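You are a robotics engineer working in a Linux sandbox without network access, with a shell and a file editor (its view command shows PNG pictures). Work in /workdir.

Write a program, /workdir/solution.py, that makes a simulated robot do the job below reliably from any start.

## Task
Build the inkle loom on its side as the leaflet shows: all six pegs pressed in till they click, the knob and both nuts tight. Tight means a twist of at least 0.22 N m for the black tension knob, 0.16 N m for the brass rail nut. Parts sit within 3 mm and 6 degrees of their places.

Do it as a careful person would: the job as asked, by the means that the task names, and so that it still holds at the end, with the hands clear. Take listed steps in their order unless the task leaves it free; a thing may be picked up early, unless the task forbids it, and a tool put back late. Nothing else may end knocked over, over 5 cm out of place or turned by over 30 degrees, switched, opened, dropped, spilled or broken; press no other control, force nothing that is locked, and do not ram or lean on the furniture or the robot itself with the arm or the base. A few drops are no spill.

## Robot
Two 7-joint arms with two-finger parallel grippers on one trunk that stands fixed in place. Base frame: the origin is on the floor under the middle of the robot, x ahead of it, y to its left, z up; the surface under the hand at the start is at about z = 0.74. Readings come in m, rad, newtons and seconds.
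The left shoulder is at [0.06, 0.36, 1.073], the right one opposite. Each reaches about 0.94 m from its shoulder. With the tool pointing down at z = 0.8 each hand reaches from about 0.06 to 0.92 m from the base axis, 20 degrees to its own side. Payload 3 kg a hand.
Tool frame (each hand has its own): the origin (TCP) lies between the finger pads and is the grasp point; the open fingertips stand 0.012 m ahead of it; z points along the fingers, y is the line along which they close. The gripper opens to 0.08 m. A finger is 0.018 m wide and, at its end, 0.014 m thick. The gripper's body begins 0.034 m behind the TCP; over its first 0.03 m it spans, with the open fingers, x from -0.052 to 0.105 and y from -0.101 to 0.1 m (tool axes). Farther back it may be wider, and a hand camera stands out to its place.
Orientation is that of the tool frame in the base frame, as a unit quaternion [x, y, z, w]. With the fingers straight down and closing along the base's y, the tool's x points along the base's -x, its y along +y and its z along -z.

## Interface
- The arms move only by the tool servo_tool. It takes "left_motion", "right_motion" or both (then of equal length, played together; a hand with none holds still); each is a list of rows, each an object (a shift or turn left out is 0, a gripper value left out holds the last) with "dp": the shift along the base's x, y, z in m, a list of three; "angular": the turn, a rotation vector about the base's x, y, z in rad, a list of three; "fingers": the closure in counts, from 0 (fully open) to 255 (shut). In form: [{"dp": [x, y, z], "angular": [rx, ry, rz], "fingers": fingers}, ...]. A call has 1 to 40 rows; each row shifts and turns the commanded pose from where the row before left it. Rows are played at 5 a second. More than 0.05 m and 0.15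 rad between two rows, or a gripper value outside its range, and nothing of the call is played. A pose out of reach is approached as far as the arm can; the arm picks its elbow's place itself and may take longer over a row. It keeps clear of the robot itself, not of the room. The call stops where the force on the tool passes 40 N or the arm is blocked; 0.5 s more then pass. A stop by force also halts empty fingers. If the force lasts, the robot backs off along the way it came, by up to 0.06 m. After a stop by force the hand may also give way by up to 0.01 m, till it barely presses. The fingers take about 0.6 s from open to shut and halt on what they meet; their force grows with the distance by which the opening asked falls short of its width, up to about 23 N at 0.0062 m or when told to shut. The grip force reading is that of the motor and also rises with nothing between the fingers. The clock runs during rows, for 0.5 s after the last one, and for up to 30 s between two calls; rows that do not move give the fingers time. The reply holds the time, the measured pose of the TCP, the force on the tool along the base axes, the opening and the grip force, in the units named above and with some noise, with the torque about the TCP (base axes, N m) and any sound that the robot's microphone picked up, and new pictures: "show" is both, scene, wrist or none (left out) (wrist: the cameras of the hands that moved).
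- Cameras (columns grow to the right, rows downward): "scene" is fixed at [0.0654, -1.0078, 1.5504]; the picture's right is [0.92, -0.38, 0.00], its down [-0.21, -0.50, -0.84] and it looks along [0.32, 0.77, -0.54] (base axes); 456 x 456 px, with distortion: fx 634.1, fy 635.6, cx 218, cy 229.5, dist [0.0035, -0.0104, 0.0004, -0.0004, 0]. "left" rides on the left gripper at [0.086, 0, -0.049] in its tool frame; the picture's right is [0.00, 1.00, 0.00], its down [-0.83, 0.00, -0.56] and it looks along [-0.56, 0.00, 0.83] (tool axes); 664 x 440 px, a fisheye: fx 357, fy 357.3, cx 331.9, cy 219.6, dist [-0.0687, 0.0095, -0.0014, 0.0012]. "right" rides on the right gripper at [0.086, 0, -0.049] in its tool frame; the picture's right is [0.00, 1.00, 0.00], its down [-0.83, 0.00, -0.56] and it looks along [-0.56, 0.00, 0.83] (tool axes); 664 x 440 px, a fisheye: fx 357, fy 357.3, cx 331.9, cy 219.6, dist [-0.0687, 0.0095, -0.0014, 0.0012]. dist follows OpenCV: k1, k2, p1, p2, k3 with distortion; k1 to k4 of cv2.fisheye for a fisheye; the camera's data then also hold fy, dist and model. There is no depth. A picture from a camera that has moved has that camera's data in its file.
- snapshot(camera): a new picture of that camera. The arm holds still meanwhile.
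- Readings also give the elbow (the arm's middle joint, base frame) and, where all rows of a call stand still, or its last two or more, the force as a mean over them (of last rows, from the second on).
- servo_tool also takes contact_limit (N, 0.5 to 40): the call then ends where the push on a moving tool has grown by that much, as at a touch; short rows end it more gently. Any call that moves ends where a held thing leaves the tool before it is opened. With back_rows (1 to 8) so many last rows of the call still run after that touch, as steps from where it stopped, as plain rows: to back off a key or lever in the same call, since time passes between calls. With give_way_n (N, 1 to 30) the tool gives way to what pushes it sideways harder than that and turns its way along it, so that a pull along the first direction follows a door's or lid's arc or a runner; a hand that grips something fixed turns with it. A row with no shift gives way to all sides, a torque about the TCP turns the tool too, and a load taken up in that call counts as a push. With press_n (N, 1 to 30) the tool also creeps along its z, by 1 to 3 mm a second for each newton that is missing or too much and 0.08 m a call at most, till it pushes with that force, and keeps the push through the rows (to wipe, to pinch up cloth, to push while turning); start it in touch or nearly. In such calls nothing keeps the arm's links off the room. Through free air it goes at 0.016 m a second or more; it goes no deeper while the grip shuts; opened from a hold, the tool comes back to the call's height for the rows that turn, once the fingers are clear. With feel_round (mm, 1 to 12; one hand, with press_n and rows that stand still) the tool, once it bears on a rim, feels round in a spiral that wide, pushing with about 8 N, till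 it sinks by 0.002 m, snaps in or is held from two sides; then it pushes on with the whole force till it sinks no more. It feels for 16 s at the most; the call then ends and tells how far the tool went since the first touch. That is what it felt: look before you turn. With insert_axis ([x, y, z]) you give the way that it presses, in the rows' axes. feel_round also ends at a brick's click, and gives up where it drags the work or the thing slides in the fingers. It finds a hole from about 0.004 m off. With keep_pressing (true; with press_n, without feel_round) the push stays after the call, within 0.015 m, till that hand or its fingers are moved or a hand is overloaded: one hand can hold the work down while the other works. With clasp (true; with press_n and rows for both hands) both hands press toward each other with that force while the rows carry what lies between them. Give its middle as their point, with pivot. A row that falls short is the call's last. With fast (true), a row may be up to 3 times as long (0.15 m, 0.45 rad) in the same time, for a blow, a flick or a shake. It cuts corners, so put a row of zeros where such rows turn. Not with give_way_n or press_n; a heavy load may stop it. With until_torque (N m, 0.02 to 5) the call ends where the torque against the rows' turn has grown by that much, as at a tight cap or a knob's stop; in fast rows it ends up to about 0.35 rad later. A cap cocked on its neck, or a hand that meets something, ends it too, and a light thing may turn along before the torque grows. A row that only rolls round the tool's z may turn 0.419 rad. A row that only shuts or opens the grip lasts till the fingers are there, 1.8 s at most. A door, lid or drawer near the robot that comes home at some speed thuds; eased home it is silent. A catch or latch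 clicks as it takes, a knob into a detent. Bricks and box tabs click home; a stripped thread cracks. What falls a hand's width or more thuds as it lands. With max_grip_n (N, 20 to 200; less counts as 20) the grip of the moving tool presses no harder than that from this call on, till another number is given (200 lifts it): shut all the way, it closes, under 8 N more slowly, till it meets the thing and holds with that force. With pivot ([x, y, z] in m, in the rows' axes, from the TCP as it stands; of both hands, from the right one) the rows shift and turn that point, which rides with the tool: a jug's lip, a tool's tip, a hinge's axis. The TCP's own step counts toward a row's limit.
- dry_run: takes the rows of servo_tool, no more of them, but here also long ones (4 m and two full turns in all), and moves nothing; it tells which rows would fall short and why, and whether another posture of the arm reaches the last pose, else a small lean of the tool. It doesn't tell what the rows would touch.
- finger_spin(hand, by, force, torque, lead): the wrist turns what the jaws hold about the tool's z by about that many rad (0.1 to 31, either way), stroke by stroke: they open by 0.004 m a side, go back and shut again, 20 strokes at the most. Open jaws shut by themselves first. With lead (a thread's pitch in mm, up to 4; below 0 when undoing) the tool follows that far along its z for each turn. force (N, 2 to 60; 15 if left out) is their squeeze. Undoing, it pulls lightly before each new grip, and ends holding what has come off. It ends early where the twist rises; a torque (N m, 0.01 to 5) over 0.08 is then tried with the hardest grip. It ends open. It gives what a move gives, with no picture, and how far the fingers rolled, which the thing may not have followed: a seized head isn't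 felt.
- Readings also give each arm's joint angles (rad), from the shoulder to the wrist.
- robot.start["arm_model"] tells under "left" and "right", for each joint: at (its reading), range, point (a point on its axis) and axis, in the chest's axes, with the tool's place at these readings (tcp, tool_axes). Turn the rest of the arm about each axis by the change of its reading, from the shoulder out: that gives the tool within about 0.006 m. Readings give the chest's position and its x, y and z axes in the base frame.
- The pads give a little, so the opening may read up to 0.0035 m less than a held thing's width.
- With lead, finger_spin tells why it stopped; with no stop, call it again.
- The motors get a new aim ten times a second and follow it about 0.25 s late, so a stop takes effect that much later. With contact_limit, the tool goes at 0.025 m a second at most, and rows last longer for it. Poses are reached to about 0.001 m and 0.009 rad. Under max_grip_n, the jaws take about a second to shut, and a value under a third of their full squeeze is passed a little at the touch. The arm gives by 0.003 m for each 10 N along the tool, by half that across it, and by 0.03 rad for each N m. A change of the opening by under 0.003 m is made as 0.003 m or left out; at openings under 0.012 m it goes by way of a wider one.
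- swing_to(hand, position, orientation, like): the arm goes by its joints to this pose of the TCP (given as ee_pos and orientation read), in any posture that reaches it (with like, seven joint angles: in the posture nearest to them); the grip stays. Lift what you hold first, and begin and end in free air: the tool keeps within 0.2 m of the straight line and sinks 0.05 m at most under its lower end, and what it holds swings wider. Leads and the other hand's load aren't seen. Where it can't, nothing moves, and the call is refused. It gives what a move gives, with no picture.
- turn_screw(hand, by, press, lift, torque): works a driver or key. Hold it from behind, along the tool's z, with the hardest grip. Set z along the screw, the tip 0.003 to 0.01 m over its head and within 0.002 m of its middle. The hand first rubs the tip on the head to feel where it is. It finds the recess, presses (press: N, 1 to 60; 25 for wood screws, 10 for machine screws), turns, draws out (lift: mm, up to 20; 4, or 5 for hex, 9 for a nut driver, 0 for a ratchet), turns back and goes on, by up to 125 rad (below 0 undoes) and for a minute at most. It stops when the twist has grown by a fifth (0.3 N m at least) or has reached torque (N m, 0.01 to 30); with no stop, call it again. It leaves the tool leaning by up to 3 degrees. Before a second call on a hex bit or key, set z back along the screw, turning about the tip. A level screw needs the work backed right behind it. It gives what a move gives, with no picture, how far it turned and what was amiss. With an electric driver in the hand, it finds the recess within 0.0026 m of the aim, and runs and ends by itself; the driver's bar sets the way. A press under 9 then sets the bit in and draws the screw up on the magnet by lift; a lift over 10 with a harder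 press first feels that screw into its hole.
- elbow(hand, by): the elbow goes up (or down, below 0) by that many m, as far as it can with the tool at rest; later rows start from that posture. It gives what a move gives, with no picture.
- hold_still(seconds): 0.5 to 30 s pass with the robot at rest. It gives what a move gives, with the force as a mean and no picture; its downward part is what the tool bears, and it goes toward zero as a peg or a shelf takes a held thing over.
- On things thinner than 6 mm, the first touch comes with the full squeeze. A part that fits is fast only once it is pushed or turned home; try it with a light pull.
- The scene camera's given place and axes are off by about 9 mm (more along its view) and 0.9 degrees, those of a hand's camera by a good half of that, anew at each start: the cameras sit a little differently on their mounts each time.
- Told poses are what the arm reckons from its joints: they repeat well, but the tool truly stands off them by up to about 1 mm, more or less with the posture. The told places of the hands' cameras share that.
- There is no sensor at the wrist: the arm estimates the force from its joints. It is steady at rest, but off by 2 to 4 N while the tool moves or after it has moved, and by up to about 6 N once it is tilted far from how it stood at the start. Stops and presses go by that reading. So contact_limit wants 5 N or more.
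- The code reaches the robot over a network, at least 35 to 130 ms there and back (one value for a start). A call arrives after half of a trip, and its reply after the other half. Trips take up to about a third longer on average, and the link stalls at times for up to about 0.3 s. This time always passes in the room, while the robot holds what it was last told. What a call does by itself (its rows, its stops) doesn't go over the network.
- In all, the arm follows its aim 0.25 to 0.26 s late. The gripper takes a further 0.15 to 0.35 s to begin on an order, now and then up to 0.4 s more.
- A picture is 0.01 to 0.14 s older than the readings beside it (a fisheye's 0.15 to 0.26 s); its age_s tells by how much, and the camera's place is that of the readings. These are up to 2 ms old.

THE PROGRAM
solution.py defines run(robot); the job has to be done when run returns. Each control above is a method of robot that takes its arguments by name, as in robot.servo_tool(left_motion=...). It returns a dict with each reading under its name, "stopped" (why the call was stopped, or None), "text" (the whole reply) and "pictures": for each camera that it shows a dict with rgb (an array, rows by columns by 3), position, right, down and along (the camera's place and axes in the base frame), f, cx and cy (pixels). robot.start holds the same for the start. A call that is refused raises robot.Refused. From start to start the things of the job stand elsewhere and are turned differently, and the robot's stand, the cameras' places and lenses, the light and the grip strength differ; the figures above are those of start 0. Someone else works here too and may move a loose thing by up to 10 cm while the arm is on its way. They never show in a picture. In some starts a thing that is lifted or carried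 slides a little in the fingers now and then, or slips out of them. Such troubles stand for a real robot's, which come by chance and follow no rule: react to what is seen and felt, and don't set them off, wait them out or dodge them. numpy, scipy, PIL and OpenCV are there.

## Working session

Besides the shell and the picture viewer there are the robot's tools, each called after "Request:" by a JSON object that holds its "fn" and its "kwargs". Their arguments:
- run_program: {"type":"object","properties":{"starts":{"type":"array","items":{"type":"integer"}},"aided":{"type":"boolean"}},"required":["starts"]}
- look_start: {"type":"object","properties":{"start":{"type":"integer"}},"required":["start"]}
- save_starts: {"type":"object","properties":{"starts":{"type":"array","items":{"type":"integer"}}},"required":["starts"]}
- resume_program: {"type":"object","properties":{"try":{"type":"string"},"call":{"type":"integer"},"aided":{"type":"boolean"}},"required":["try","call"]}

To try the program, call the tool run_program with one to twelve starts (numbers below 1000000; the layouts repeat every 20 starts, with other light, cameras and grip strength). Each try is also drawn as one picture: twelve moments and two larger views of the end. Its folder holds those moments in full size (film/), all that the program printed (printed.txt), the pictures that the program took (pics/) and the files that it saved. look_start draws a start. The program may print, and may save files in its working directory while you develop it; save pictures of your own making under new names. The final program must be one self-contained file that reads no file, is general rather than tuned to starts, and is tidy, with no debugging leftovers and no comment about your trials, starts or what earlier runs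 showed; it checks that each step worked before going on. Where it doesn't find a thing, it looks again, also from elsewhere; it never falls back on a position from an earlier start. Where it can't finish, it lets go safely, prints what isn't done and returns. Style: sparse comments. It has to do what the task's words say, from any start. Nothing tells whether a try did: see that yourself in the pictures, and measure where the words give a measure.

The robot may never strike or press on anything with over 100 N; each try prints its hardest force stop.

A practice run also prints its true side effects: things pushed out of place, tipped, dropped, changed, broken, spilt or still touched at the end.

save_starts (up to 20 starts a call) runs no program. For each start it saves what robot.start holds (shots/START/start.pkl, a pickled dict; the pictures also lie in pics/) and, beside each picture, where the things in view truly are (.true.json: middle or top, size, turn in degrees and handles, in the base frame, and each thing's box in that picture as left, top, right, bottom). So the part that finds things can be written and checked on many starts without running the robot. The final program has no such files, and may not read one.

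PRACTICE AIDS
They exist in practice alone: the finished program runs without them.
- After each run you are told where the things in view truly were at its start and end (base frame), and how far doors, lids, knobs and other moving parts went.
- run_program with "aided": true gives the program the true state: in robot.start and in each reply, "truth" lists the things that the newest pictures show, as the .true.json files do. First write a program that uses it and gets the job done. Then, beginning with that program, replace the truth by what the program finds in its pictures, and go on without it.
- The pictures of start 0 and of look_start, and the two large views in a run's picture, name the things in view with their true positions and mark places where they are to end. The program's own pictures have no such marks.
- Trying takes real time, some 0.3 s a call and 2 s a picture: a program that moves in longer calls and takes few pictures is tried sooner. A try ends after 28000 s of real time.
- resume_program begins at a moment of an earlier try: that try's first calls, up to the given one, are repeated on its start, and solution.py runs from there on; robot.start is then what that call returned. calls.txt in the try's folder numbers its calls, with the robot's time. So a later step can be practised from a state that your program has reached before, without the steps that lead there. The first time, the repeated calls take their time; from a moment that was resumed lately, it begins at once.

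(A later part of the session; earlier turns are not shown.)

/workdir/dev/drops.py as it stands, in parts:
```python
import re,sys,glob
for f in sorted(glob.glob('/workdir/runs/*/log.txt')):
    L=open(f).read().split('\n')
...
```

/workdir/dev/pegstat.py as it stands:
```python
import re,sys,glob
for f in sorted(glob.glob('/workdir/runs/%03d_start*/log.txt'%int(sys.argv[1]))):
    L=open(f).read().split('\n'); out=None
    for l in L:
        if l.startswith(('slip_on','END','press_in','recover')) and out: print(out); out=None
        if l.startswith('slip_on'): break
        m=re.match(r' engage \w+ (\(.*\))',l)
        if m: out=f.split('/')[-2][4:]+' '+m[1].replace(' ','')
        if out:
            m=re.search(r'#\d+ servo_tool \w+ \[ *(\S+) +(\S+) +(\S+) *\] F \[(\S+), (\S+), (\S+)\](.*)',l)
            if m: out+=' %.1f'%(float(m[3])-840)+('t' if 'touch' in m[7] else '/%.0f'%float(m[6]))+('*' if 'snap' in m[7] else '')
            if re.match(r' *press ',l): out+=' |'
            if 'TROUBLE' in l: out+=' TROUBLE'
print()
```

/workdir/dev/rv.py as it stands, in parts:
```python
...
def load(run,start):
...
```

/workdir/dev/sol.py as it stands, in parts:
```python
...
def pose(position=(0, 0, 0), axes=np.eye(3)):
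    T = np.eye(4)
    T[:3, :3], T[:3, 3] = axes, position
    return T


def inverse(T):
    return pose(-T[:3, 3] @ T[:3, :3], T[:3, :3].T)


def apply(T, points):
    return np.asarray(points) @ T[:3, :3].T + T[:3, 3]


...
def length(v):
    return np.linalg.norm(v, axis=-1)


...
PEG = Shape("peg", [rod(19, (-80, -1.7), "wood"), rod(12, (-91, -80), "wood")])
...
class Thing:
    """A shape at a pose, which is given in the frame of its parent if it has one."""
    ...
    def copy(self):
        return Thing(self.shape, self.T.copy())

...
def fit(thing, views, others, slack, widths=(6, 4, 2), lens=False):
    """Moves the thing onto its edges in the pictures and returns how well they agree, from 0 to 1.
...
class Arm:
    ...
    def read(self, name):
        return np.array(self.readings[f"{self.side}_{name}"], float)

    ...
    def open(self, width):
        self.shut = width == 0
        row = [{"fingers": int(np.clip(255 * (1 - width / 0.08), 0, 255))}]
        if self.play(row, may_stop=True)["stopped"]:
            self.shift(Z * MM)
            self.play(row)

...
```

Request:
{"fn": "run_program", "kwargs": {"starts": [1014,1016,102,103,104,105,106,107,108,109,110,111], "aided": true}}

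```text
start 1014: the program ran to its end; ended at 450 s after 399 calls; force stops 0; side effects: none; picture: runs/031_start1014/film.png
truly, at the start (base frame, m): loom frame middle [0.623, -0.024, 0.812], turned -89.0 degrees; steel loom washer middle [0.533, -0.276, 0.758], turned -89.0 degrees; dark tension sleeve middle [0.718, -0.315, 0.785], turned 39.0 degrees; dark side rail middle [0.419, -0.264, 0.752], turned -89.0 degrees; warp peg middle [0.53, 0.299, 0.801], turned -89.0 degrees; warp peg middle [0.531, 0.244, 0.801], turned -89.0 degrees; warp peg middle [0.59, 0.3, 0.801], turned -89.0 degrees; warp peg middle [0.591, 0.245, 0.801], turned -89.0 degrees; warp peg middle [0.65, 0.301, 0.801], turned -89.0 degrees; warp peg middle [0.651, 0.246, 0.801], turned -89.0 degrees; black tension knob middle [0.649, -0.294, 0.758], turned 103.0 degrees; brass rail nut middle [0.578, -0.37, 0.758], turned -145.0 degrees; brass rail nut middle [0.695, -0.417, 0.752], turned -175.0 degrees; warp peg holder middle [0.591, 0.273, 0.759], turned -89.0 degrees; green project board middle [0.587, -0.025, 0.748], turned -89.0 degrees; loom leaflet middle [0.933, 0.002, 0.873], turned -102.0 degrees
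truly, at the end (base frame, m): loom frame middle [0.622, -0.024, 0.812], turned -89.0 degrees; steel loom washer middle [0.533, -0.276, 0.758], turned -89.0 degrees; dark tension sleeve middle [0.718, -0.315, 0.785], turned 39.0 degrees; dark side rail middle [0.418, -0.264, 0.752], turned -89.0 degrees; warp peg middle [0.696, 0.013, 0.804], turned -89.0 degrees; warp peg middle [0.699, -0.152, 0.803], turned -90.0 degrees; warp peg middle [0.633, 0.011, 0.803], turned -89.0 degrees; warp peg middle [0.636, -0.154, 0.803], turned -89.0 degrees; warp peg middle [0.551, 0.009, 0.803], turned -89.0 degrees; warp peg middle [0.553, -0.09, 0.803], turned -105.0 degrees; black tension knob middle [0.649, -0.294, 0.758], turned 103.0 degrees; brass rail nut middle [0.578, -0.37, 0.758], turned -145.0 degrees; brass rail nut middle [0.695, -0.417, 0.752], turned -175.0 degrees; swift arm middle [0.68, 0.692, 0.748], turned -90.0 degrees
The loom is built.

start 1016: the program ran to its end; ended at 453 s after 413 calls; force stops 0; side effects: none; picture: runs/031_start1016/film.png
truly, at the start (base frame, m): loom frame middle [0.656, -0.002, 0.812], turned 81.0 degrees; steel loom washer middle [0.525, -0.273, 0.758], turned -90.0 degrees; dark tension sleeve middle [0.585, -0.338, 0.785], turned 107.0 degrees; dark side rail middle [0.468, 0.26, 0.758], turned 94.0 degrees; warp peg middle [0.535, 0.302, 0.801], turned -90.0 degrees; warp peg middle [0.535, 0.247, 0.801], turned -90.0 degrees; warp peg middle [0.595, 0.302, 0.801], turned -90.0 degrees; warp peg middle [0.595, 0.247, 0.801], turned -90.0 degrees; warp peg middle [0.655, 0.302, 0.801], turned -90.0 degrees; warp peg middle [0.655, 0.247, 0.801], turned -90.0 degrees; black tension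 knob middle [0.516, -0.372, 0.758], turned -70.0 degrees; brass rail nut middle [0.638, -0.365, 0.758], turned -56.0 degrees; brass rail nut middle [0.663, -0.416, 0.748], turned -116.0 degrees; warp peg holder middle [0.595, 0.275, 0.759], turned -90.0 degrees; green project board middle [0.585, -0.023, 0.748], turned -90.0 degrees
truly, at the end (base frame, m): loom frame middle [0.655, -0.001, 0.812], turned 81.0 degrees; steel loom washer middle [0.525, -0.273, 0.758], turned -90.0 degrees; dark tension sleeve middle [0.585, -0.338, 0.785], turned 107.0 degrees; dark side rail middle [0.468, 0.26, 0.758], turned 94.0 degrees; warp peg middle [0.639, -0.034, 0.803], turned -90.0 degrees; warp peg middle [0.72, -0.047, 0.803], turned -90.0 degrees; warp peg middle [0.577, -0.024, 0.803], turned -89.0 degrees; warp peg middle [0.736, 0.052, 0.803], turned -90.0 degrees; warp peg middle [0.604, 0.139, 0.804], turned -90.0 degrees; warp peg middle [0.666, 0.129, 0.803], turned -90.0 degrees; black tension knob middle [0.516, -0.372, 0.758], turned -70.0 degrees; brass rail nut middle [0.638, -0.365, 0.758], turned -56.0 degrees; brass rail nut middle [0.663, -0.416, 0.748], turned -116.0 degrees; swift arm middle [0.68, 0.692, 0.748], turned -90.0 degrees
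The loom is built.

start 102: the program ran to its end; ended at 482 s after 434 calls; force stops 0; side effects: none; picture: runs/031_start102/film.png
truly, at the start (base frame, m): loom frame middle [0.492, 0.011, 0.812], turned -78.0 degrees; steel loom washer middle [0.375, -0.223, 0.758], turned -90.0 degrees; dark tension sleeve middle [0.396, -0.336, 0.785], turned -175.0 degrees; dark side rail middle [0.272, 0.159, 0.76], turned 95.0 degrees; warp peg middle [0.385, 0.352, 0.801], turned -90.0 degrees; warp peg middle [0.385, 0.297, 0.801], turned -90.0 degrees; warp peg middle [0.445, 0.352, 0.801], turned -90.0 degrees; warp peg middle [0.445, 0.297, 0.801], turned -90.0 degrees; warp peg middle [0.505, 0.352, 0.801], turned -90.0 degrees; warp peg middle [0.505, 0.297, 0.801], turned -90.0 degrees; black tension knob middle [0.558, -0.295, 0.758], turned 124.0 degrees; brass rail nut middle [0.528, -0.37, 0.752], turned 3.0 degrees; brass rail nut middle [0.563, -0.224, 0.758], turned 22.0 degrees; loom leaflet middle [0.752, -0.083, 0.873], turned -91.0 degrees; warp peg holder middle [0.445, 0.325, 0.759], turned -90.0 degrees; green project board middle [0.435, 0.027, 0.748], turned -90.0 degrees
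truly, at the end (base frame, m): loom frame middle [0.491, 0.014, 0.812], turned -79.0 degrees; steel loom washer middle [0.375, -0.223, 0.758], turned -90.0 degrees; dark tension sleeve middle [0.396, -0.336, 0.785], turned -175.0 degrees; dark side rail middle [0.271, 0.159, 0.759], turned 95.0 degrees; warp peg middle [0.556, 0.062, 0.803], turned -120.0 degrees; warp peg middle [0.495, 0.05, 0.803], turned -90.0 degrees; warp peg middle [0.527, -0.112, 0.803], turned -91.0 degrees; warp peg middle [0.414, 0.034, 0.803], turned -105.0 degrees; warp peg middle [0.434, -0.064, 0.803], turned -165.0 degrees; black tension knob middle [0.558, -0.295, 0.758], turned 124.0 degrees; brass rail nut middle [0.528, -0.37, 0.752], turned 3.0 degrees; brass rail nut middle [0.563, -0.224, 0.758], turned 22.0 degrees; swift arm middle [0.53, 0.742, 0.748], turned -90.0 degrees; swift knob middle [0.64, 0.667, 0.757], turned -90.0 degrees; brass collar middle [0.64, 0.737, 0.746], turned -90.0 degrees; warp peg holder middle [0.445, 0.325, 0.759], turned -90.0 degrees
The loom is built.

start 103: the program ran to its end; ended at 545 s after 479 calls; force stops 0; side effects: none; picture: runs/031_start103/film.png
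truly, at the start (base frame, m): loom frame middle [0.468, 0.074, 0.812], turned -88.0 degrees; steel loom washer middle [0.379, -0.178, 0.758], turned -88.0 degrees; dark tension sleeve middle [0.567, -0.288, 0.785], turned -22.0 degrees; dark side rail middle [0.286, 0.138, 0.762], turned -99.0 degrees; warp peg middle [0.373, 0.397, 0.801], turned -88.0 degrees; warp peg middle [0.374, 0.342, 0.801], turned -88.0 degrees; warp peg middle [0.433, 0.398, 0.801], turned -88.0 degrees; warp peg middle [0.434, 0.343, 0.801], turned -88.0 degrees; warp peg middle [0.493, 0.4, 0.801], turned -88.0 degrees; warp peg middle [0.494, 0.345, 0.801], turned -88.0 degrees; black tension knob middle [0.501, -0.197, 0.758], turned -3.0 degrees; brass rail nut middle [0.385, -0.336, 0.748], turned 14.0 degrees; brass rail nut middle [0.397, -0.225, 0.758], turned -45.0 degrees; loom leaflet middle [0.765, 0.1, 0.873], turned -96.0 degrees; warp peg holder middle [0.434, 0.371, 0.759], turned -88.0 degrees; green project board middle [0.432, 0.073, 0.748], turned -88.0 degrees
truly, at the end (base frame, m): loom frame middle [0.465, 0.076, 0.812], turned -89.0 degrees; steel loom washer middle [0.379, -0.178, 0.758], turned -88.0 degrees; dark tension sleeve middle [0.567, -0.288, 0.785], turned -22.0 degrees; dark side rail middle [0.286, 0.138, 0.762], turned -99.0 degrees; warp peg middle [0.538, 0.113, 0.803], turned -72.0 degrees; warp peg middle [0.541, -0.052, 0.803], turned -89.0 degrees; warp peg middle [0.475, 0.111, 0.803], turned -74.0 degrees; warp peg middle [0.478, -0.054, 0.803], turned -90.0 degrees; warp peg middle [0.393, 0.11, 0.803], turned -74.0 degrees; warp peg middle [0.395, 0.01, 0.803], turned -89.0 degrees; black tension knob middle [0.501, -0.197, 0.758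], turned -3.0 degrees; brass rail nut middle [0.385, -0.336, 0.748], turned 14.0 degrees; brass rail nut middle [0.397, -0.225, 0.758], turned -45.0 degrees; swift arm middle [0.53, 0.792, 0.748], turned -90.0 degrees; warp peg holder middle [0.434, 0.371, 0.759], turned -88.0 degrees; swift knob middle [0.64, 0.717, 0.757], turned -90.0 degrees
The loom is built.

start 104: the program ran to its end; ended at 441 s after 399 calls; force stops 0; side effects: none; picture: runs/031_start104/film.png
truly, at the start (base frame, m): loom frame middle [0.571, 0.127, 0.812], turned -90.0 degrees; steel loom washer middle [0.475, -0.123, 0.758], turned -90.0 degrees; dark tension sleeve middle [0.482, -0.287, 0.754], turned 179.0 degrees; dark side rail middle [0.385, -0.001, 0.762], turned 80.0 degrees; warp peg middle [0.485, 0.452, 0.801], turned -90.0 degrees; warp peg middle [0.485, 0.397, 0.801], turned -90.0 degrees; warp peg middle [0.545, 0.452, 0.801], turned -90.0 degrees; warp peg middle [0.545, 0.397, 0.801], turned -90.0 degrees; warp peg middle [0.605, 0.452, 0.801], turned -90.0 degrees; warp peg middle [0.605, 0.397, 0.801], turned -90.0 degrees; black tension knob middle [0.654, -0.212, 0.758], turned 119.0 degrees; brass rail nut middle [0.676, -0.147, 0.758], turned 100.0 degrees; brass rail nut middle [0.541, -0.157, 0.758], turned 88.0 degrees; warp peg holder middle [0.545, 0.425, 0.759], turned -90.0 degrees; green project board middle [0.535, 0.127, 0.748], turned -90.0 degrees; loom leaflet middle [0.888, 0.129, 0.873], turned -92.0 degrees
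truly, at the end (base frame, m): loom frame middle [0.57, 0.128, 0.812], turned -90.0 degrees; steel loom washer middle [0.475, -0.123, 0.758], turned -90.0 degrees; dark tension sleeve middle [0.482, -0.287, 0.754], turned 179.0 degrees; dark side rail middle [0.385, -0.001, 0.762], turned 80.0 degrees; warp peg middle [0.643, 0.163, 0.803], turned -90.0 degrees; warp peg middle [0.644, -0.002, 0.802], turned -90.0 degrees; warp peg middle [0.499, 0.062, 0.803], turned -90.0 degrees; warp peg middle [0.581, -0.002, 0.803], turned -89.0 degrees; warp peg middle [0.499, 0.162, 0.803], turned -90.0 degrees; warp peg middle [0.581, 0.163, 0.803], turned -90.0 degrees; black tension knob middle [0.654, -0.212, 0.758], turned 119.0 degrees; brass rail nut middle [0.676, -0.147, 0.758], turned 100.0 degrees; brass rail nut middle [0.541, -0.157, 0.758], turned 88.0 degrees; warp peg holder middle [0.545, 0.425, 0.759], turned -90.0 degrees; swift arm middle [0.63, 0.842, 0.748], turned -90.0 degrees
The loom is built.

start 105: the program ran to its end; ended at 441 s after 407 calls; force stops 0; side effects: none; picture: runs/031_start105/film.png
truly, at the start (base frame, m): loom frame middle [0.471, -0.073, 0.812], turned -90.0 degrees; steel loom washer middle [0.375, -0.323, 0.758], turned -90.0 degrees; dark tension sleeve middle [0.502, -0.341, 0.785], turned -38.0 degrees; dark side rail middle [0.329, -0.022, 0.763], turned 85.0 degrees; warp peg middle [0.385, 0.252, 0.801], turned -90.0 degrees; warp peg middle [0.385, 0.197, 0.801], turned -90.0 degrees; warp peg middle [0.445, 0.252, 0.801], turned -90.0 degrees; warp peg middle [0.445, 0.197, 0.801], turned -90.0 degrees; warp peg middle [0.505, 0.252, 0.801], turned -90.0 degrees; warp peg middle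 [0.505, 0.197, 0.801], turned -90.0 degrees; black tension knob middle [0.408, -0.456, 0.75], turned -32.0 degrees; brass rail nut middle [0.366, -0.381, 0.758], turned 111.0 degrees; brass rail nut middle [0.541, -0.283, 0.758], turned 12.0 degrees; warp peg holder middle [0.445, 0.224, 0.759], turned -90.0 degrees; green project board middle [0.435, -0.073, 0.748], turned -90.0 degrees; swift knob middle [0.64, 0.567, 0.757], turned -90.0 degrees
truly, at the end (base frame, m): loom frame middle [0.471, -0.073, 0.812], turned -90.0 degrees; steel loom washer middle [0.375, -0.323, 0.758], turned -90.0 degrees; dark tension sleeve middle [0.502, -0.341, 0.785], turned -38.0 degrees; dark side rail middle [0.329, -0.022, 0.763], turned 85.0 degrees; warp peg middle [0.545, -0.038, 0.803], turned -64.0 degrees; warp peg middle [0.545, -0.203, 0.803], turned -75.0 degrees; warp peg middle [0.482, -0.037, 0.803], turned -90.0 degrees; warp peg middle [0.482, -0.203, 0.803], turned -91.0 degrees; warp peg middle [0.4, -0.038, 0.803], turned -90.0 degrees; warp peg middle [0.4, -0.138, 0.803], turned -90.0 degrees; black tension knob middle [0.408, -0.456, 0.75], turned -32.0 degrees; brass rail nut middle [0.366, -0.381, 0.758], turned 111.0 degrees; brass rail nut middle [0.541, -0.283, 0.758], turned 12.0 degrees; swift arm middle [0.53, 0.642, 0.748], turned -90.0 degrees
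The loom is built.

start 106: the program ran to its end; ended at 480 s after 413 calls; force stops 0; side effects: none; picture: runs/031_start106/film.png
truly, at the start (base frame, m): loom frame middle [0.468, 0.061, 0.812], turned 91.0 degrees; steel loom washer middle [0.375, -0.173, 0.758], turned -90.0 degrees; dark tension sleeve middle [0.579, -0.223, 0.785], turned 172.0 degrees; dark side rail middle [0.26, 0.058, 0.752], turned -89.0 degrees; warp peg middle [0.385, 0.402, 0.801], turned -90.0 degrees; warp peg middle [0.385, 0.347, 0.801], turned -90.0 degrees; warp peg middle [0.445, 0.402, 0.801], turned -90.0 degrees; warp peg middle [0.445, 0.347, 0.801], turned -90.0 degrees; warp peg middle [0.505, 0.402, 0.801], turned -90.0 degrees; warp peg middle [0.505, 0.347, 0.801], turned -90.0 degrees; black tension knob middle [0.359, -0.237, 0.758], turned 178.0 degrees; brass rail nut middle [0.424, -0.157, 0.758], turned 46.0 degrees; brass rail nut middle [0.355, -0.307, 0.748], turned -63.0 degrees; loom leaflet middle [0.777, 0.036, 0.873], turned -93.0 degrees; warp peg holder middle [0.445, 0.375, 0.759], turned -90.0 degrees; green project board middle [0.435, 0.077, 0.748], turned -90.0 degrees
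truly, at the end (base frame, m): loom frame middle [0.461, 0.066, 0.812], turned 90.0 degrees; steel loom washer middle [0.375, -0.173, 0.758], turned -90.0 degrees; dark tension sleeve middle [0.579, -0.223, 0.785], turned 172.0 degrees; dark side rail middle [0.259, 0.058, 0.752], turned -90.0 degrees; warp peg middle [0.45, 0.03, 0.803], turned -90.0 degrees; warp peg middle [0.532, 0.03, 0.803], turned -91.0 degrees; warp peg middle [0.45, 0.196, 0.803], turned -104.0 degrees; warp peg middle [0.532, 0.13, 0.803], turned -91.0 degrees; warp peg middle [0.387, 0.196, 0.803], turned -90.0 degrees; warp peg middle [0.387, 0.03, 0.803], turned -90.0 degrees; black tension knob middle [0.359, -0.237, 0.758], turned 178.0 degrees; brass rail nut middle [0.424, -0.157, 0.758], turned 46.0 degrees; brass rail nut middle [0.355, -0.307, 0.748], turned -63.0 degrees; swift arm middle [0.53, 0.792, 0.748], turned -90.0 degrees; warp peg holder middle [0.445, 0.375, 0.759], turned -90.0 degrees; swift knob middle [0.64, 0.717, 0.757], turned -90.0 degrees
The loom is built.

start 107: the program ran to its end; ended at 450 s after 412 calls; force stops 0; side effects: none; picture: runs/031_start107/film.png
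truly, at the start (base frame, m): loom frame middle [0.462, 0.068, 0.812], turned -91.0 degrees; steel loom washer middle [0.362, -0.181, 0.758], turned -91.0 degrees; dark tension sleeve middle [0.558, -0.207, 0.785], turned 148.0 degrees; dark side rail middle [0.296, 0.07, 0.763], turned -91.0 degrees; warp peg middle [0.382, 0.394, 0.801], turned -91.0 degrees; warp peg middle [0.381, 0.339, 0.801], turned -91.0 degrees; warp peg middle [0.442, 0.393, 0.801], turned -91.0 degrees; warp peg middle [0.441, 0.338, 0.801], turned -91.0 degrees; warp peg middle [0.502, 0.392, 0.801], turned -91.0 degrees; warp peg middle [0.501, 0.337, 0.801], turned -91.0 degrees; black tension knob middle [0.486, -0.183, 0.758], turned -71.0 degrees; brass rail nut middle [0.569, -0.151, 0.758], turned -87.0 degrees; brass rail nut middle [0.419, -0.318, 0.748], turned 56.0 degrees; warp peg holder middle [0.441, 0.366, 0.759], turned -91.0 degrees; loom leaflet middle [0.738, 0.002, 0.873], turned -97.0 degrees; green project board middle [0.426, 0.068, 0.748], turned -91.0 degrees
truly, at the end (base frame, m): loom frame middle [0.458, 0.071, 0.812], turned -91.0 degrees; steel loom washer middle [0.362, -0.181, 0.758], turned -91.0 degrees; dark tension sleeve middle [0.558, -0.207, 0.785], turned 148.0 degrees; dark side rail middle [0.296, 0.07, 0.763], turned -91.0 degrees; warp peg middle [0.533, 0.104, 0.803], turned -91.0 degrees; warp peg middle [0.53, -0.061, 0.804], turned -90.0 degrees; warp peg middle [0.386, 0.007, 0.804], turned -122.0 degrees; warp peg middle [0.467, -0.06, 0.804], turned -91.0 degrees; warp peg middle [0.389, 0.107, 0.803], turned -106.0 degrees; warp peg middle [0.47, 0.105, 0.803], turned -92.0 degrees; black tension knob middle [0.486, -0.183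, 0.758], turned -71.0 degrees; brass rail nut middle [0.419, -0.318, 0.748], turned 56.0 degrees; warp peg holder middle [0.441, 0.365, 0.759], turned -91.0 degrees
The loom is built.

start 108: the program ran to its end; ended at 1992 s after 1545 calls; force stops 0; side effects: none; picture: runs/031_start108/film.png
truly, at the start (base frame, m): loom frame middle [0.462, 0.024, 0.812], turned -91.0 degrees; steel loom washer middle [0.364, -0.225, 0.758], turned -91.0 degrees; dark tension sleeve middle [0.548, -0.273, 0.785], turned 143.0 degrees; dark side rail middle [0.296, 0.026, 0.763], turned -91.0 degrees; warp peg middle [0.38, 0.35, 0.801], turned -91.0 degrees; warp peg middle [0.379, 0.295, 0.801], turned -91.0 degrees; warp peg middle [0.44, 0.349, 0.801], turned -91.0 degrees; warp peg middle [0.439, 0.294, 0.801], turned -91.0 degrees; warp peg middle [0.5, 0.349, 0.801], turned -91.0 degrees; warp peg middle [0.499, 0.294, 0.801], turned -91.0 degrees; black tension knob middle [0.403, -0.285, 0.758], turned 97.0 degrees; brass rail nut middle [0.563, -0.207, 0.758], turned -72.0 degrees; brass rail nut middle [0.517, -0.322, 0.758], turned -142.0 degrees; warp peg holder middle [0.439, 0.322, 0.759], turned -91.0 degrees; loom leaflet middle [0.745, 0.129, 0.873], turned -89.0 degrees; green project board middle [0.426, 0.025, 0.748], turned -91.0 degrees
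truly, at the end (base frame, m): loom frame middle [0.511, -0.035, 0.812], turned -82.0 degrees; steel loom washer middle [0.364, -0.225, 0.758], turned -91.0 degrees; dark tension sleeve middle [0.548, -0.273, 0.785], turned 143.0 degrees; dark side rail middle [0.297, 0.026, 0.763], turned -91.0 degrees; warp peg middle [0.54, -0.162, 0.803], turned -81.0 degrees; warp peg middle [0.602, -0.153, 0.804], turned -82.0 degrees; warp peg middle [0.517, 0.001, 0.803], turned -124.0 degrees; warp peg middle [0.436, -0.01, 0.803], turned -14.0 degrees; warp peg middle [0.449, -0.109, 0.803], turned -125.0 degrees; warp peg middle [0.579, 0.01, 0.803], turned -81.0 degrees; black tension knob middle [0.403, -0.285, 0.758], turned 97.0 degrees; brass rail nut middle [0.563, -0.207, 0.758], turned -72.0 degrees; brass rail nut middle [0.517, -0.322, 0.758], turned -142.0 degrees; swift arm middle [0.53, 0.742, 0.748], turned -90.0 degrees; brass collar middle [0.64, 0.737, 0.746], turned -90.0 degrees; warp peg holder middle [0.439, 0.322, 0.759], turned -91.0 degrees
Trying again, as the peg slipped out of the fingers.
Trying again, as the peg slipped out of the fingers.
Trying again, as the peg slipped out of the fingers.
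Trying again, as the peg is not where it was.
Trying again, as the peg slipped out of the fingers.
The loom is built.

start 109: the program ran to its end; ended at 429 s after 399 calls; force stops 0; side effects: none; picture: runs/031_start109/film.png
truly, at the start (base frame, m): loom frame middle [0.542, -0.087, 0.812], turned 81.0 degrees; steel loom washer middle [0.436, -0.326, 0.758], turned -89.0 degrees; dark tension sleeve middle [0.579, -0.423, 0.785], turned -97.0 degrees; dark side rail middle [0.376, 0.192, 0.759], turned -88.0 degrees; warp peg middle [0.437, 0.249, 0.801], turned -89.0 degrees; warp peg middle [0.438, 0.194, 0.801], turned -89.0 degrees; warp peg middle [0.497, 0.25, 0.801], turned -89.0 degrees; warp peg middle [0.498, 0.195, 0.801], turned -89.0 degrees; warp peg middle [0.557, 0.251, 0.801], turned -89.0 degrees; warp peg middle [0.558, 0.196, 0.801], turned -89.0 degrees; black tension knob middle [0.472, -0.466, 0.748], turned 18.0 degrees; brass rail nut middle [0.482, -0.351, 0.758], turned -13.0 degrees; brass rail nut middle [0.547, -0.368, 0.758], turned -83.0 degrees; warp peg holder middle [0.498, 0.223, 0.759], turned -89.0 degrees; green project board middle [0.492, -0.075, 0.748], turned -89.0 degrees; loom leaflet middle [0.837, -0.066, 0.873], turned -73.0 degrees
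truly, at the end (base frame, m): loom frame middle [0.542, -0.087, 0.812], turned 81.0 degrees; steel loom washer middle [0.436, -0.326, 0.758], turned -89.0 degrees; dark tension sleeve middle [0.579, -0.423, 0.785], turned -97.0 degrees; dark side rail middle [0.376, 0.192, 0.759], turned -88.0 degrees; warp peg middle [0.526, -0.12, 0.803], turned -89.0 degrees; warp peg middle [0.606, -0.133, 0.803], turned -88.0 degrees; warp peg middle [0.551, 0.043, 0.803], turned -89.0 degrees; warp peg middle [0.622, -0.034, 0.803], turned -89.0 degrees; warp peg middle [0.489, 0.054, 0.803], turned -69.0 degrees; warp peg middle [0.464, -0.11, 0.803], turned -104.0 degrees; black tension knob middle [0.472, -0.466, 0.748], turned 18.0 degrees; brass rail nut middle [0.482, -0.351, 0.758], turned -13.0 degrees; brass rail nut middle [0.547, -0.368, 0.758], turned -83.0 degrees; swift arm middle [0.58, 0.642, 0.748], turned -90.0 degrees
The loom is built.

start 110: the program ran to its end; ended at 436 s after 390 calls; force stops 0; side effects: none; picture: runs/031_start110/film.png
truly, at the start (base frame, m): loom frame middle [0.532, -0.023, 0.812], turned -102.0 degrees; steel loom washer middle [0.408, -0.278, 0.758], turned -91.0 degrees; dark tension sleeve middle [0.615, -0.334, 0.785], turned 96.0 degrees; dark side rail middle [0.342, -0.027, 0.763], turned -91.0 degrees; warp peg middle [0.427, 0.297, 0.801], turned -91.0 degrees; warp peg middle [0.426, 0.242, 0.801], turned -91.0 degrees; warp peg middle [0.487, 0.296, 0.801], turned -91.0 degrees; warp peg middle [0.486, 0.241, 0.801], turned -91.0 degrees; warp peg middle [0.547, 0.295, 0.801], turned -91.0 degrees; warp peg middle [0.546, 0.24, 0.801], turned -91.0 degrees; black tension knob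 middle [0.553, -0.264, 0.758], turned 63.0 degrees; brass rail nut middle [0.493, -0.361, 0.758], turned 6.0 degrees; brass rail nut middle [0.557, -0.398, 0.758], turned -14.0 degrees; warp peg holder middle [0.487, 0.268, 0.759], turned -91.0 degrees; green project board middle [0.472, -0.029, 0.748], turned -91.0 degrees; swift knob middle [0.69, 0.617, 0.757], turned -90.0 degrees
truly, at the end (base frame, m): loom frame middle [0.531, -0.022, 0.812], turned -102.0 degrees; steel loom washer middle [0.408, -0.278, 0.758], turned -91.0 degrees; dark tension sleeve middle [0.615, -0.334, 0.785], turned 96.0 degrees; dark side rail middle [0.342, -0.027, 0.763], turned -91.0 degrees; warp peg middle [0.61, -0.004, 0.803], turned -90.0 degrees; warp peg middle [0.575, -0.165, 0.802], turned -107.0 degrees; warp peg middle [0.448, -0.07, 0.803], turned -60.0 degrees; warp peg middle [0.513, -0.151, 0.803], turned -90.0 degrees; warp peg middle [0.469, 0.028, 0.803], turned -106.0 degrees; warp peg middle [0.549, 0.01, 0.804], turned -91.0 degrees; black tension knob middle [0.553, -0.264, 0.758], turned 63.0 degrees; brass rail nut middle [0.493, -0.361, 0.758], turned 6.0 degrees; brass rail nut middle [0.557, -0.398, 0.758], turned -14.0 degrees; swift arm middle [0.58, 0.692, 0.748], turned -90.0 degrees; swift knob middle [0.69, 0.617, 0.757], turned -90.0 degrees; brass collar middle [0.69, 0.687, 0.746], turned -90.0 degrees
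The loom is built.

start 111: the program ran to its end; ended at 429 s after 402 calls; force stops 0; side effects: none; picture: runs/031_start111/film.png
truly, at the start (base frame, m): loom frame middle [0.492, -0.076, 0.812], turned -88.0 degrees; steel loom washer middle [0.425, -0.323, 0.758], turned -90.0 degrees; dark tension sleeve middle [0.626, -0.165, 0.785], turned -106.0 degrees; dark side rail middle [0.315, -0.023, 0.754], turned -90.0 degrees; warp peg middle [0.435, 0.252, 0.801], turned -90.0 degrees; warp peg middle [0.435, 0.197, 0.801], turned -90.0 degrees; warp peg middle [0.495, 0.252, 0.801], turned -90.0 degrees; warp peg middle [0.495, 0.197, 0.801], turned -90.0 degrees; warp peg middle [0.555, 0.252, 0.801], turned -90.0 degrees; warp peg middle [0.555, 0.197, 0.801], turned -90.0 degrees; black tension knob middle [0.468, -0.458, 0.75], turned 4.0 degrees; brass rail nut middle [0.522, -0.346, 0.758], turned -164.0 degrees; brass rail nut middle [0.607, -0.415, 0.758], turned -155.0 degrees; warp peg holder middle [0.495, 0.224, 0.759], turned -90.0 degrees; loom leaflet middle [0.797, -0.109, 0.873], turned -91.0 degrees; green project board middle [0.485, -0.073, 0.748], turned -90.0 degrees
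truly, at the end (base frame, m): loom frame middle [0.491, -0.075, 0.812], turned -88.0 degrees; steel loom washer middle [0.425, -0.323, 0.758], turned -90.0 degrees; dark tension sleeve middle [0.626, -0.165, 0.785], turned -106.0 degrees; dark side rail middle [0.315, -0.023, 0.754], turned -90.0 degrees; warp peg middle [0.563, -0.036, 0.803], turned -90.0 degrees; warp peg middle [0.57, -0.202, 0.803], turned -91.0 degrees; warp peg middle [0.501, -0.04, 0.803], turned -90.0 degrees; warp peg middle [0.507, -0.204, 0.803], turned -90.0 degrees; warp peg middle [0.419, -0.043, 0.804], turned -89.0 degrees; warp peg middle [0.423, -0.143, 0.803], turned -165.0 degrees; black tension knob middle [0.468, -0.459, 0.75], turned 4.0 degrees; brass rail nut middle [0.522, -0.346, 0.758], turned -164.0 degrees; brass rail nut middle [0.607, -0.415, 0.758], turned -155.0 degrees; swift arm middle [0.58, 0.642, 0.748], turned -90.0 degrees; swift knob middle [0.69, 0.567, 0.757], turned -90.0 degrees; brass collar middle [0.69, 0.637, 0.746], turned -90.0 degrees
The loom is built.
```

```bash
cd /workdir; grep -A1 sight_peg runs/031_*/log.txt | grep fit_best | sed 's/.*start//; s/\/log.txt//; s/  */ /g' | awk '{print $1,$4,$(NF-1)}' | tr '\n' ';'; echo; grep -n "TROUBLE\|^press_in\|^recover\|lay\|make_room\|slide\|sight_peg\|fit_best peg\| pick \|swing" runs/031_start108/log.txt | sed 's/  */ /2g' | cut -c1-150 | head -120
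```

```text
1014- q0.63 0.5/1;1014- q0.49 1.3/1;1014- q0.61 0.5/0;1014- q0.65 0.1/1;1014- q0.55 0.9/1;1014- q0.46 0.8/1;1016- q0.65 0.9/1;1016- q0.59 0.9/1;1016- q0.39 0.6/0;1016- q0.56 0.8/0;1016- q0.65 0.9/1;1016- q0.72 0.7/1;102- q0.56 0.6/1;102- q0.51 0.6/0;102- q0.50 0.5/0;102- q0.57 0.2/0;102- q0.52 1.2/1;102- q0.58 0.9/1;103- q0.60 0.4/0;103- q0.64 1.2/1;103- q0.55 1.6/0;103- q0.70 1.5/1;103- q0.70 1.1/0;103- q0.65 0.5/0;104- q0.61 1.0/1;104- q0.63 1.3/1;104- q0.59 1.1/1;104- q0.60 0.8/0;104- q0.61 0.8/0;104- q0.68 0.8/1;105- q0.72 0.6/1;105- q0.70 1.1/1;105- q0.70 1.0/0;105- q0.58 0.7/1;105- q0.68 0.5/0;105- q0.61 0.5/0;106- q0.70 0.8/1;106- q0.61 1.4/1;106- q0.63 0.9/0;106- q0.50 1.7/1;106- q0.63 0.9/1;106- q0.65 0.9/1;107- q0.70 0.7/0;107- q0.73 0.9/0;107- q0.38 0.7/1;107- q0.66 1.0/0;107- q0.61 1.4/1;107- q0.63 1.4/1;108- q0.58 0.7/0;108- q0.65 1.2/0;108- q0.56 0.5/1;108- q0.61 1.0/1;108- q0.54 0.5/1;108- q0.56 0.6/1;109- q0.62 1.1/0;109- q0.58 0.8/0;109- q0.68 1.1/0;109- q0.61 1.4/1;109- q0.61 1.1/0;109- q0.64 0.5/0;110- q0.57 1.0/1;110- q0.62 0.1/0;110- q0.38 1.1/1;110- q0.45 0.8/0;110- q0.50 0.8/1;110- q0.65 1.0/1;111- q0.72 1.1/0;111- q0.75 1.2/1;111- q0.68 1.0/0;111- q0.76 1.4/1;111- q0.80 1.2/1;111- q0.72 0.6/0;
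43:press_in peg (130, 145) [#90 p16 t87]
45:  pick peg right yaw0.79 pitch-0.00 lean0.00 local[ 0. 0. -6.] m-0.08 [#90 p16 t87]
53:  sight_peg right [#115 p18 t117]
54:   fit_best peg q0.58 moved [-0.8 0.1 0.4] turn [-0.7 -0.2] err[-0.4 -0. 0.6] tilt 0.7/0 p19
67:press_in peg (130, 82) [#145 p20 t147]
69:  pick peg left yaw-2.36 pitch-0.00 lean-0.00 local[-0. -0. -6.] m0.10 [#145 p20 t147]
77:  sight_peg left [#169 p22 t175]
79:   TROUBLE the peg slipped out of the fingers [#172 p22]
80:recover peg (130, 82) [#172 p22 t178]
106:press_in peg (130, 82) [#215 p30 t227]
108:  pick peg right yaw0.79 pitch0.00 lean0.00 local[-0. 0. -6.] m-0.21 [#215 p30 t227]
116:  sight_peg right [#244 p32 t261]
117:   fit_best peg q0.65 moved [-1. 0.2 1.4] turn [-1. -0.7] err[-0. 0.4 0.3] tilt 1.2/0 p33
130:press_in peg (-35, 145) [#269 p34 t288]
132:  pick peg left yaw-2.36 pitch-0.01 lean0.00 local[-0.1 -0.1 -6. ] m0.18 [#269 p34 t288]
140:  sight_peg left [#300 p36 t321]
141:   fit_best peg q0.56 moved [0. 0.6 0.5] turn [0.1 0.4] err[0.4 0.7 0.1] tilt 0.5/1 p37
155:press_in peg (65, 0) [#329 p38 t353]
157:  pick peg left yaw3.14 pitch-0.00 lean0.00 local[-0. -0. -6.] m0.09 [#329 p38 t353]
165:  sight_peg left [#357 p40 t380]
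167:   TROUBLE the peg slipped out of the fingers [#361 p40]
168:recover peg (65, 0) [#361 p40 t386]
212:press_in peg (65, 0) [#444 p54 t490]
214:  pick peg left yaw3.14 pitch-0.01 lean0.00 local[-0.1 0. -6. ] m0.19 [#444 p54 t490]
222:  sight_peg left [#463 p56 t513]
223:   fit_best peg q0.61 moved [0.8 0.2 0.9] turn [ 1. -0.2] err[-0.2 0.4 0.3] tilt 1.0/1 p57
236:press_in peg (-35, 82) [#491 p58 t544]
243:  make_room peg [#506 p60 t567]
244:   slide [#506 p60 t567]
258:  pick peg right yaw-0.09 pitch0.00 lean-1.57 local[-68. -0. 4.] m-0.37 [#561 p65 t655]
264:   TROUBLE the peg slipped out of the fingers [#591 p67]
265:recover peg (-35, 82) [#591 p67 t692]
316:press_in peg (-35, 82) [#711 p87 t836]
323:  pick peg right yaw-0.08 pitch0.00 lean-1.57 local[-68. 0. 4.] m-0.31 [#726 p89 t855]
327:   TROUBLE the peg is not where it was [#740 p91]
328:recover peg (-35, 82) [#740 p91 t878]
391:press_in peg (-35, 82) [#901 p116 t1080]
398:  pick peg right yaw0.57 pitch0.25 lean-1.32 local[-67.2 -0. -11.5] m-0.20 [#916 p118 t1100]
403:  lay right (-35, 82) [#938 p120 t1132]
413:  pick peg right yaw1.57 pitch0.25 lean-1.32 local[-66.9 0. -12.9] m0.13 [#959 p122 t1165]
418:  lay right (-35, 82) [#986 p124 t1203]
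421:    TROUBLE the peg slipped out of the fingers [#989 p124]
422:recover peg (-35, 82) [#989 p124 t1211]
488:press_in peg (-35, 82) [#1127 p145 t1392]
540:  pick peg left yaw-2.89 pitch0.78 lean-0.79 local[-15.9 0. -3.8] m-0.57 [#1222 p159 t1522]
546:  sight_peg left [#1249 p161 t1559]
547:   fit_best peg q0.54 moved [0.3 0.7 1.3] turn [-0.4 -0.2] err[0. 0.4 0.8] tilt 0.5/1 p162
560:press_in peg (-35, 0) [#1273 p163 t1588]
568:  make_room peg [#1285 p165 t1601]
569:   slide [#1285 p165 t1601]
614:  pick peg right yaw1.67 pitch0.00 lean1.57 local[68. 0. 5.5] m-0.43 [#1395 p182 t1753]
619:  lay right (-35, 0) [#1420 p184 t1795]
627:  pick peg left yaw1.05 pitch0.00 lean1.57 local[68. -0. 5.5] m-0.06 [#1445 p186 t1841]
632:  lay left (-35, 0) [#1464 p188 t1872]
641:  pick peg right yaw1.05 pitch-0.20 lean1.37 local[43.1 0. 1.5] m-0.75 [#1486 p190 t1904]
647:  sight_peg right [#1513 p192 t1943]
648:   fit_best peg q0.56 moved [ 1. 0.1 -0.8] turn [ 0.4 -0.5] err[-0.6 0.2 -0.1] tilt 0.6/1 p193
```

```bash
cd /workdir; python3 dev/pegstat.py 31 | cut -c1-60 | awk '{print $1,$2,$3}' | tr '\n' ';'; echo; python3 dev/pegstat.py 29 | awk '{print $3}' | tr '\n' ' '; echo; grep -c sight_peg runs/031_*/log.txt; grep -A1 sight_peg runs/031_*/log.txt | grep fit_best | sed 's/.*start//; s/\/log.txt//; s/  */ /g' | head -30
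```

```text
start1014 (130,145) 11.0t;start1014 (130,82) 8.8t;start1014 (-35,145) 9.9t;start1014 (-35,82) 9.3t;start1014 (65,0) 9.6t;start1014 (-35,0) 12.2t;start1016 (-35,0) 8.2t;start1016 (65,0) 7.5t;start1016 (-35,82) 9.7t;start1016 (130,82) 6.3t;start1016 (-35,145) 8.4t;start1016 (130,145) 9.2t;start102 (130,145) 9.7t;start102 (130,82) 8.6t;start102 (-35,145) 8.0t;start102 (65,0) 9.9t;start102 (-35,82) 11.6t;start102 (-35,0) 11.2t;start103 (130,145) 9.3t;start103 (130,82) 11.9t;start103 (-35,145) 11.1t;start103 (65,0) 7.6t;start103 (-35,82) 10.1t;start103 (-35,0) 9.6t;start104 (130,145) 10.0t;start104 (130,82) 9.1t;start104 (-35,145) 12.7t;start104 (-35,82) 10.0t;start104 (65,0) 9.3t;start104 (-35,0) 8.1t;start105 (130,145) 10.9t;start105 (130,82) 7.9t;start105 (-35,145) 8.7t;start105 (65,0) 11.1t;start105 (-35,82) 8.8t;start105 (-35,0) 11.3t;start106 (-35,0) 8.4t;start106 (65,0) 8.6t;start106 (-35,82) 10.9t;start106 (-35,145) 11.1t;start106 (130,82) 10.5t;start106 (130,145) 11.1t;start107 (130,145) 9.3t;start107 (130,82) 8.7t;start107 (-35,145) 7.9t;start107 (-35,82) 9.0t;start107 (65,0) 8.3t;start107 (-35,0) 9.2t;start108 (130,145) 10.9t;start108 (130,82) 143.3/1;start108 (130,82) 9.4t;start108 (-35,145) 9.6t;start108 (65,0) 149.3/1;start108 (65,0) 9.1t;start108 (-35,82) 0.9t;start108 (-35,0) -28.3t;start109 (-35,0) 8.4t;start109 (65,0) 11.1t;start109 (-35,82) 10.1t;start109 (-35,145) 10.0t;start109 (130,82) 9.6t;start109 (130,145) 10.0t;start110 (130,145) 9.5t;start110 (130,82) 11.8t;start110 (-35,145) 9.6t;start110 (-35,82) 8.6t;start110 (65,0) 11.0t;start110 (-35,0) 10.3t;start111 (130,145) 10.2t;start111 (130,82) 9.7t;start111 (-35,145) 10.8t;start111 (65,0) 11.0t;start111 (-35,82) 10.6t;start111 (-35,0) 10.5t;  ;
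11.5t 7.6t 8.5t 8.0t 8.3t 8.7t 9.2t 9.7t 9.0t 7.6t 8.3t 7.8t 12.3t 8.7t 8.0t 8.6t 8.8t 9.1t 9.9t 9.5t 9.7t 8.9t 10.7t 9.8t 10.2t 10.5t 13.4t 10.3t 11.8t 12.7t 8.8t 9.4t 10.1t 7.3t 8.3t 9.6t 8.6t 9.6t 7.0t 14.5t 9.7t 10.4t 12.7t 9.6t 9.2t 11.3t 8.1t 5.5t 4.2t 4.4t 5.4t 6.1t 7.2t 7.1t 9.5t 8.9t 9.5t 8.6t 8.0t 10.2t 9.7t 10.1t 10.1t 8.7t 8.6t 8.1t 8.9t 7.5t 10.0t 10.0t  
runs/031_start1014/log.txt:6
runs/031_start1016/log.txt:6
runs/031_start102/log.txt:6
runs/031_start103/log.txt:6
runs/031_start104/log.txt:6
runs/031_start105/log.txt:6
runs/031_start106/log.txt:6
runs/031_start107/log.txt:6
runs/031_start108/log.txt:8
runs/031_start109/log.txt:6
runs/031_start110/log.txt:6
runs/031_start111/log.txt:6
1014- fit_best peg q0.63 moved [-0.2 -0.4 0.2] turn [-0.5 0. ] err[ 0.1 -0.2 1.6] tilt 0.5/1 p19
1014- fit_best peg q0.49 moved [-1.1 0.6 0.6] turn [-1.2 0.3] err[-1.3 0. 0.2] tilt 1.3/1 p23
1014- fit_best peg q0.61 moved [-0.6 0. 0.7] turn [-0.5 -0.3] err[-0.6 -0.3 0.6] tilt 0.5/0 p27
1014- fit_best peg q0.65 moved [-0.6 -0. 0.2] turn [ 0.1 -0.1] err[-0.7 -0.3 0.4] tilt 0.1/1 p31
1014- fit_best peg q0.55 moved [-0.3 0.3 0.9] turn [-0.8 0.4] err[-0.8 0.1 0.3] tilt 0.9/1 p35
1014- fit_best peg q0.46 moved [-0.1 -0.1 0.4] turn [-0.4 0.7] err[-0.8 -0.5 1. ] tilt 0.8/1 p39
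1016- fit_best peg q0.65 moved [-0.9 1.2 0.9] turn [-0.2 0.8] err[ 0.7 0.5 -0.4] tilt 0.9/1 p19
1016- fit_best peg q0.59 moved [-1.1 -0.2 1.2] turn [-0.9 0.2] err[ 0.3 0.5 -0.4] tilt 0.9/1 p23
1016- fit_best peg q0.39 moved [0.5 1.4 1.7] turn [0.6 0.3] err[1.1 1.8 0.2] tilt 0.6/0 p27
1016- fit_best peg q0.56 moved [-0.9 0. 0.9] turn [-0.8 -0.1] err[ 0. 0.7 -0.8] tilt 0.8/0 p31
1016- fit_best peg q0.65 moved [-1.1 0.9 1.5] turn [-0.6 0.7] err[ 0.4 1.4 -0.9] tilt 0.9/1 p35
1016- fit_best peg q0.72 moved [-1. 0.8 1. ] turn [-0.5 0.5] err[-0.3 1.3 -0.1] tilt 0.7/1 p39
102- fit_best peg q0.56 moved [-0.4 -0.3 0.1] turn [ 0.2 -0.5] err[-0. 0.1 -0. ] tilt 0.6/1 p19
102- fit_best peg q0.51 moved [ 0.6 -0.6 0.7] turn [0.6 0.1] err[ 0.9 -0.5 1.4] tilt 0.6/0 p23
102- fit_best peg q0.50 moved [-0.2 0.8 0.9] turn [0.1 0.4] err[-0.3 0.7 0.8] tilt 0.5/0 p27
102- fit_best peg q0.57 moved [0.3 1.1 0.3] turn [-0.2 0.1] err[1.6 0.4 1.3] tilt 0.2/0 p31
102- fit_best peg q0.52 moved [-0.1 0.5 0.4] turn [0.5 1. ] err[0.6 0.1 0.8] tilt 1.2/1 p35
102- fit_best peg q0.58 moved [0.2 0.3 1.1] turn [0.9 0.3] err[ 0.8 -0. 1.3] tilt 0.9/1 p39
103- fit_best peg q0.60 moved [-0.7 -0.7 0.7] turn [ 0.1 -0.4] err[-0.3 -0.5 0.9] tilt 0.4/0 p19
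103- fit_best peg q0.64 moved [ 0.5 0.2 -0.4] turn [1.1 0.6] err[-1.2 -1.5 1.2] tilt 1.2/1 p23
103- fit_best peg q0.55 moved [-0.8 -0.7 0.4] turn [-1. -1.3] err[-0.1 0.1 0.4] tilt 1.6/0 p27
103- fit_best peg q0.70 moved [0.5 0.4 0.6] turn [0.7 1.3] err[-0.9 -1.5 -0.3] tilt 1.5/1 p31
103- fit_best peg q0.70 moved [-0.1 -0.1 0.9] turn [-1. 0.5] err[-0.5 -0.7 0.6] tilt 1.1/0 p36
103- fit_best peg q0.65 moved [ 0.3 -0.1 0.6] turn [0.1 0.5] err[-1.3 -1. 0.8] tilt 0.5/0 p40
104- fit_best peg q0.61 moved [0.1 0.6 0.3] turn [-0.5 0.9] err[ 1.3 -0.4 0.1] tilt 1.0/1 p19
104- fit_best peg q0.63 moved [ 1. -0.3 0.6] turn [1.3 0.4] err[ 1. -0.6 0.6] tilt 1.3/1 p23
104- fit_best peg q0.59 moved [ 0.4 -0.4 1.3] turn [ 1.1 -0.3] err[0.7 0.2 0.7] tilt 1.1/1 p27
104- fit_best peg q0.60 moved [ 0.1 -1.1 0.3] turn [-0.5 -0.6] err[ 1.2 -0.4 0.3] tilt 0.8/0 p31
104- fit_best peg q0.61 moved [ 0.5 -0.4 0.8] turn [ 0.8 -0.1] err[ 1.1 -0.3 1.2] tilt 0.8/0 p35
104- fit_best peg q0.68 moved [-0.5 -0.1 0.6] turn [-0.7 0.4] err[ 0.7 -0.3 0.3] tilt 0.8/1 p39
```

```bash
cd /workdir/dev; python3 rv.py raw 31:103:19,23,27,31 31:111:19,23 && echo ok
```

```text
ok
```

View /workdir/dev/a.png

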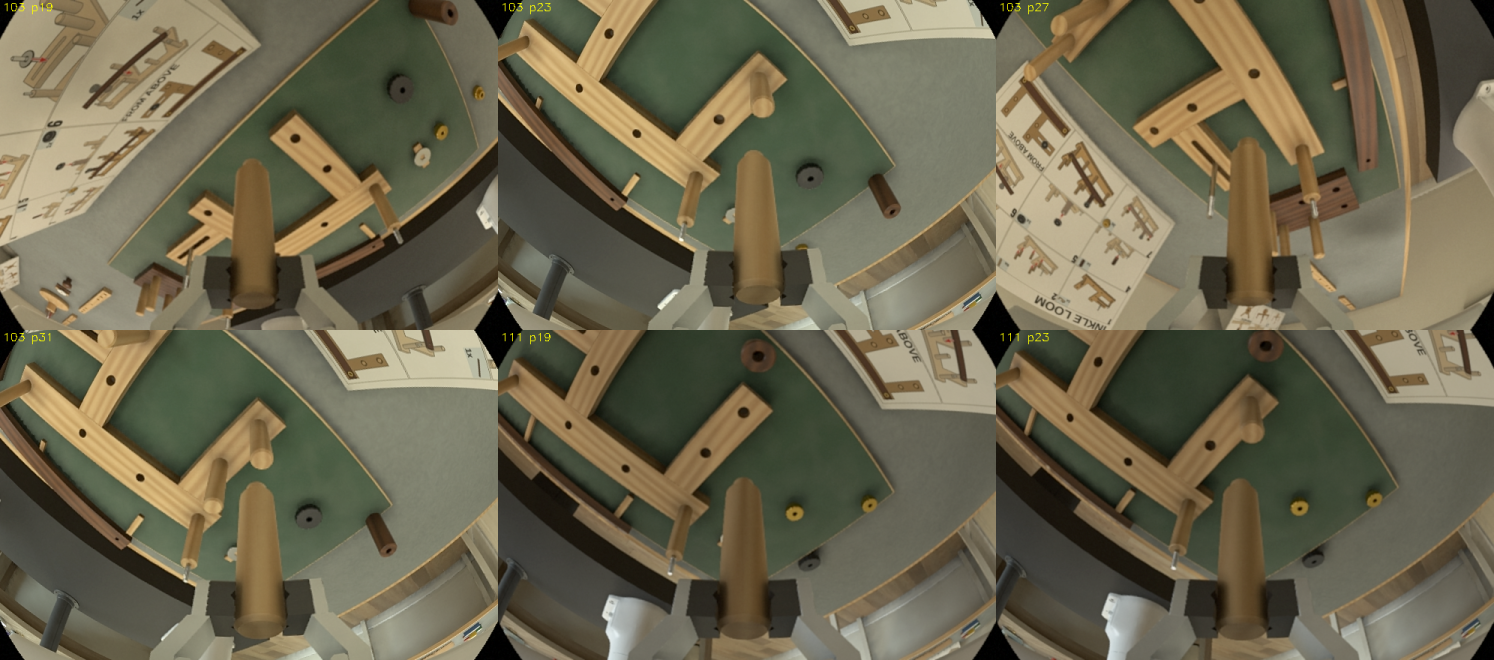

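```bash
cd /workdir/dev; cat > t20.py <<'EOF'
from rv import *
import re,glob
np.set_printoptions(precision=2,suppress=True,linewidth=200)
D=[]
for f in sorted(glob.glob('/workdir/runs/031_start*/log.txt')):
    s=f.split('start')[1].split('/')[0]; V=load(31,s); L=open(f).read().split('\n')
    for a,b in zip(L,L[1:]):
        if 'sight_peg' in a and 'fit_best' in b:
            v=V[int(b.split(' p')[-1])]; held=v.held[0]
            if abs((inverse(v.fingers.T)@held.T)[2,2])<0.99: continue
            tr=[x for x in v.truth if x['name']=='warp peg']; c=apply(held.T,[0,0,-0.0455])
            t=min(tr,key=lambda x:length(c-x['centre']))
            D.append((v,held,[o for o in v.things if o is not held],np.array(t['centre']),s))
pickle.dump(D,open('pegs.pkl','wb'))
print(len(D))
EOF
python3 t20.py; cat > t21.py <<'EOF'
from rv import *
np.set_printoptions(precision=2,suppress=True,linewidth=200)
D=pickle.load(open('pegs.pkl','rb'))
def test(shape,slack,name):
    R=[]
    for v,held,others,true,s in D:
        I=inverse(v.fingers.T); seen=Thing(shape,pose(),held.copy())
        q=fit(seen,[v],others,slack,(12,7,4,2))
        mid,tip=[0,0,-0.0455],[0,0,-0.091]
        R.append([q,*(apply(I@seen.T,mid)-apply(I,true))*1000,*(apply(I@held.T,mid)-apply(I,true))*1000,*(apply(I@seen.T,tip)-apply(I@held.T,tip))*1000])
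    R=np.array(R); print(name,'\n mean',R.mean(0),'\n  std',R.std(0))
    return R
if __name__=='__main__':
    print('q | fit-true mid | prior-true mid | fit-prior tip')
    test(PEG,(0.7,0.7,1.5,3,3,0),'now')
    test(PEG,(0.4,0.4,0.8,1.5,1.5,0),'old slack')
EOF
python3 t21.py
```

```text
67
q | fit-true mid | prior-true mid | fit-prior tip
now 
 mean [ 0.62 -0.    0.06 -0.55  0.12  0.05  0.24 -0.65 -0.08 -0.79] 
  std [0.08 0.71 0.71 0.66 0.79 0.47 0.74 0.51 0.57 0.43]
old slack 
 mean [ 0.62 -0.17  0.06 -0.32  0.12  0.05  0.24 -0.75 -0.07 -0.56] 
  std [0.08 0.7  0.7  0.66 0.79 0.47 0.74 0.51 0.57 0.37]
```

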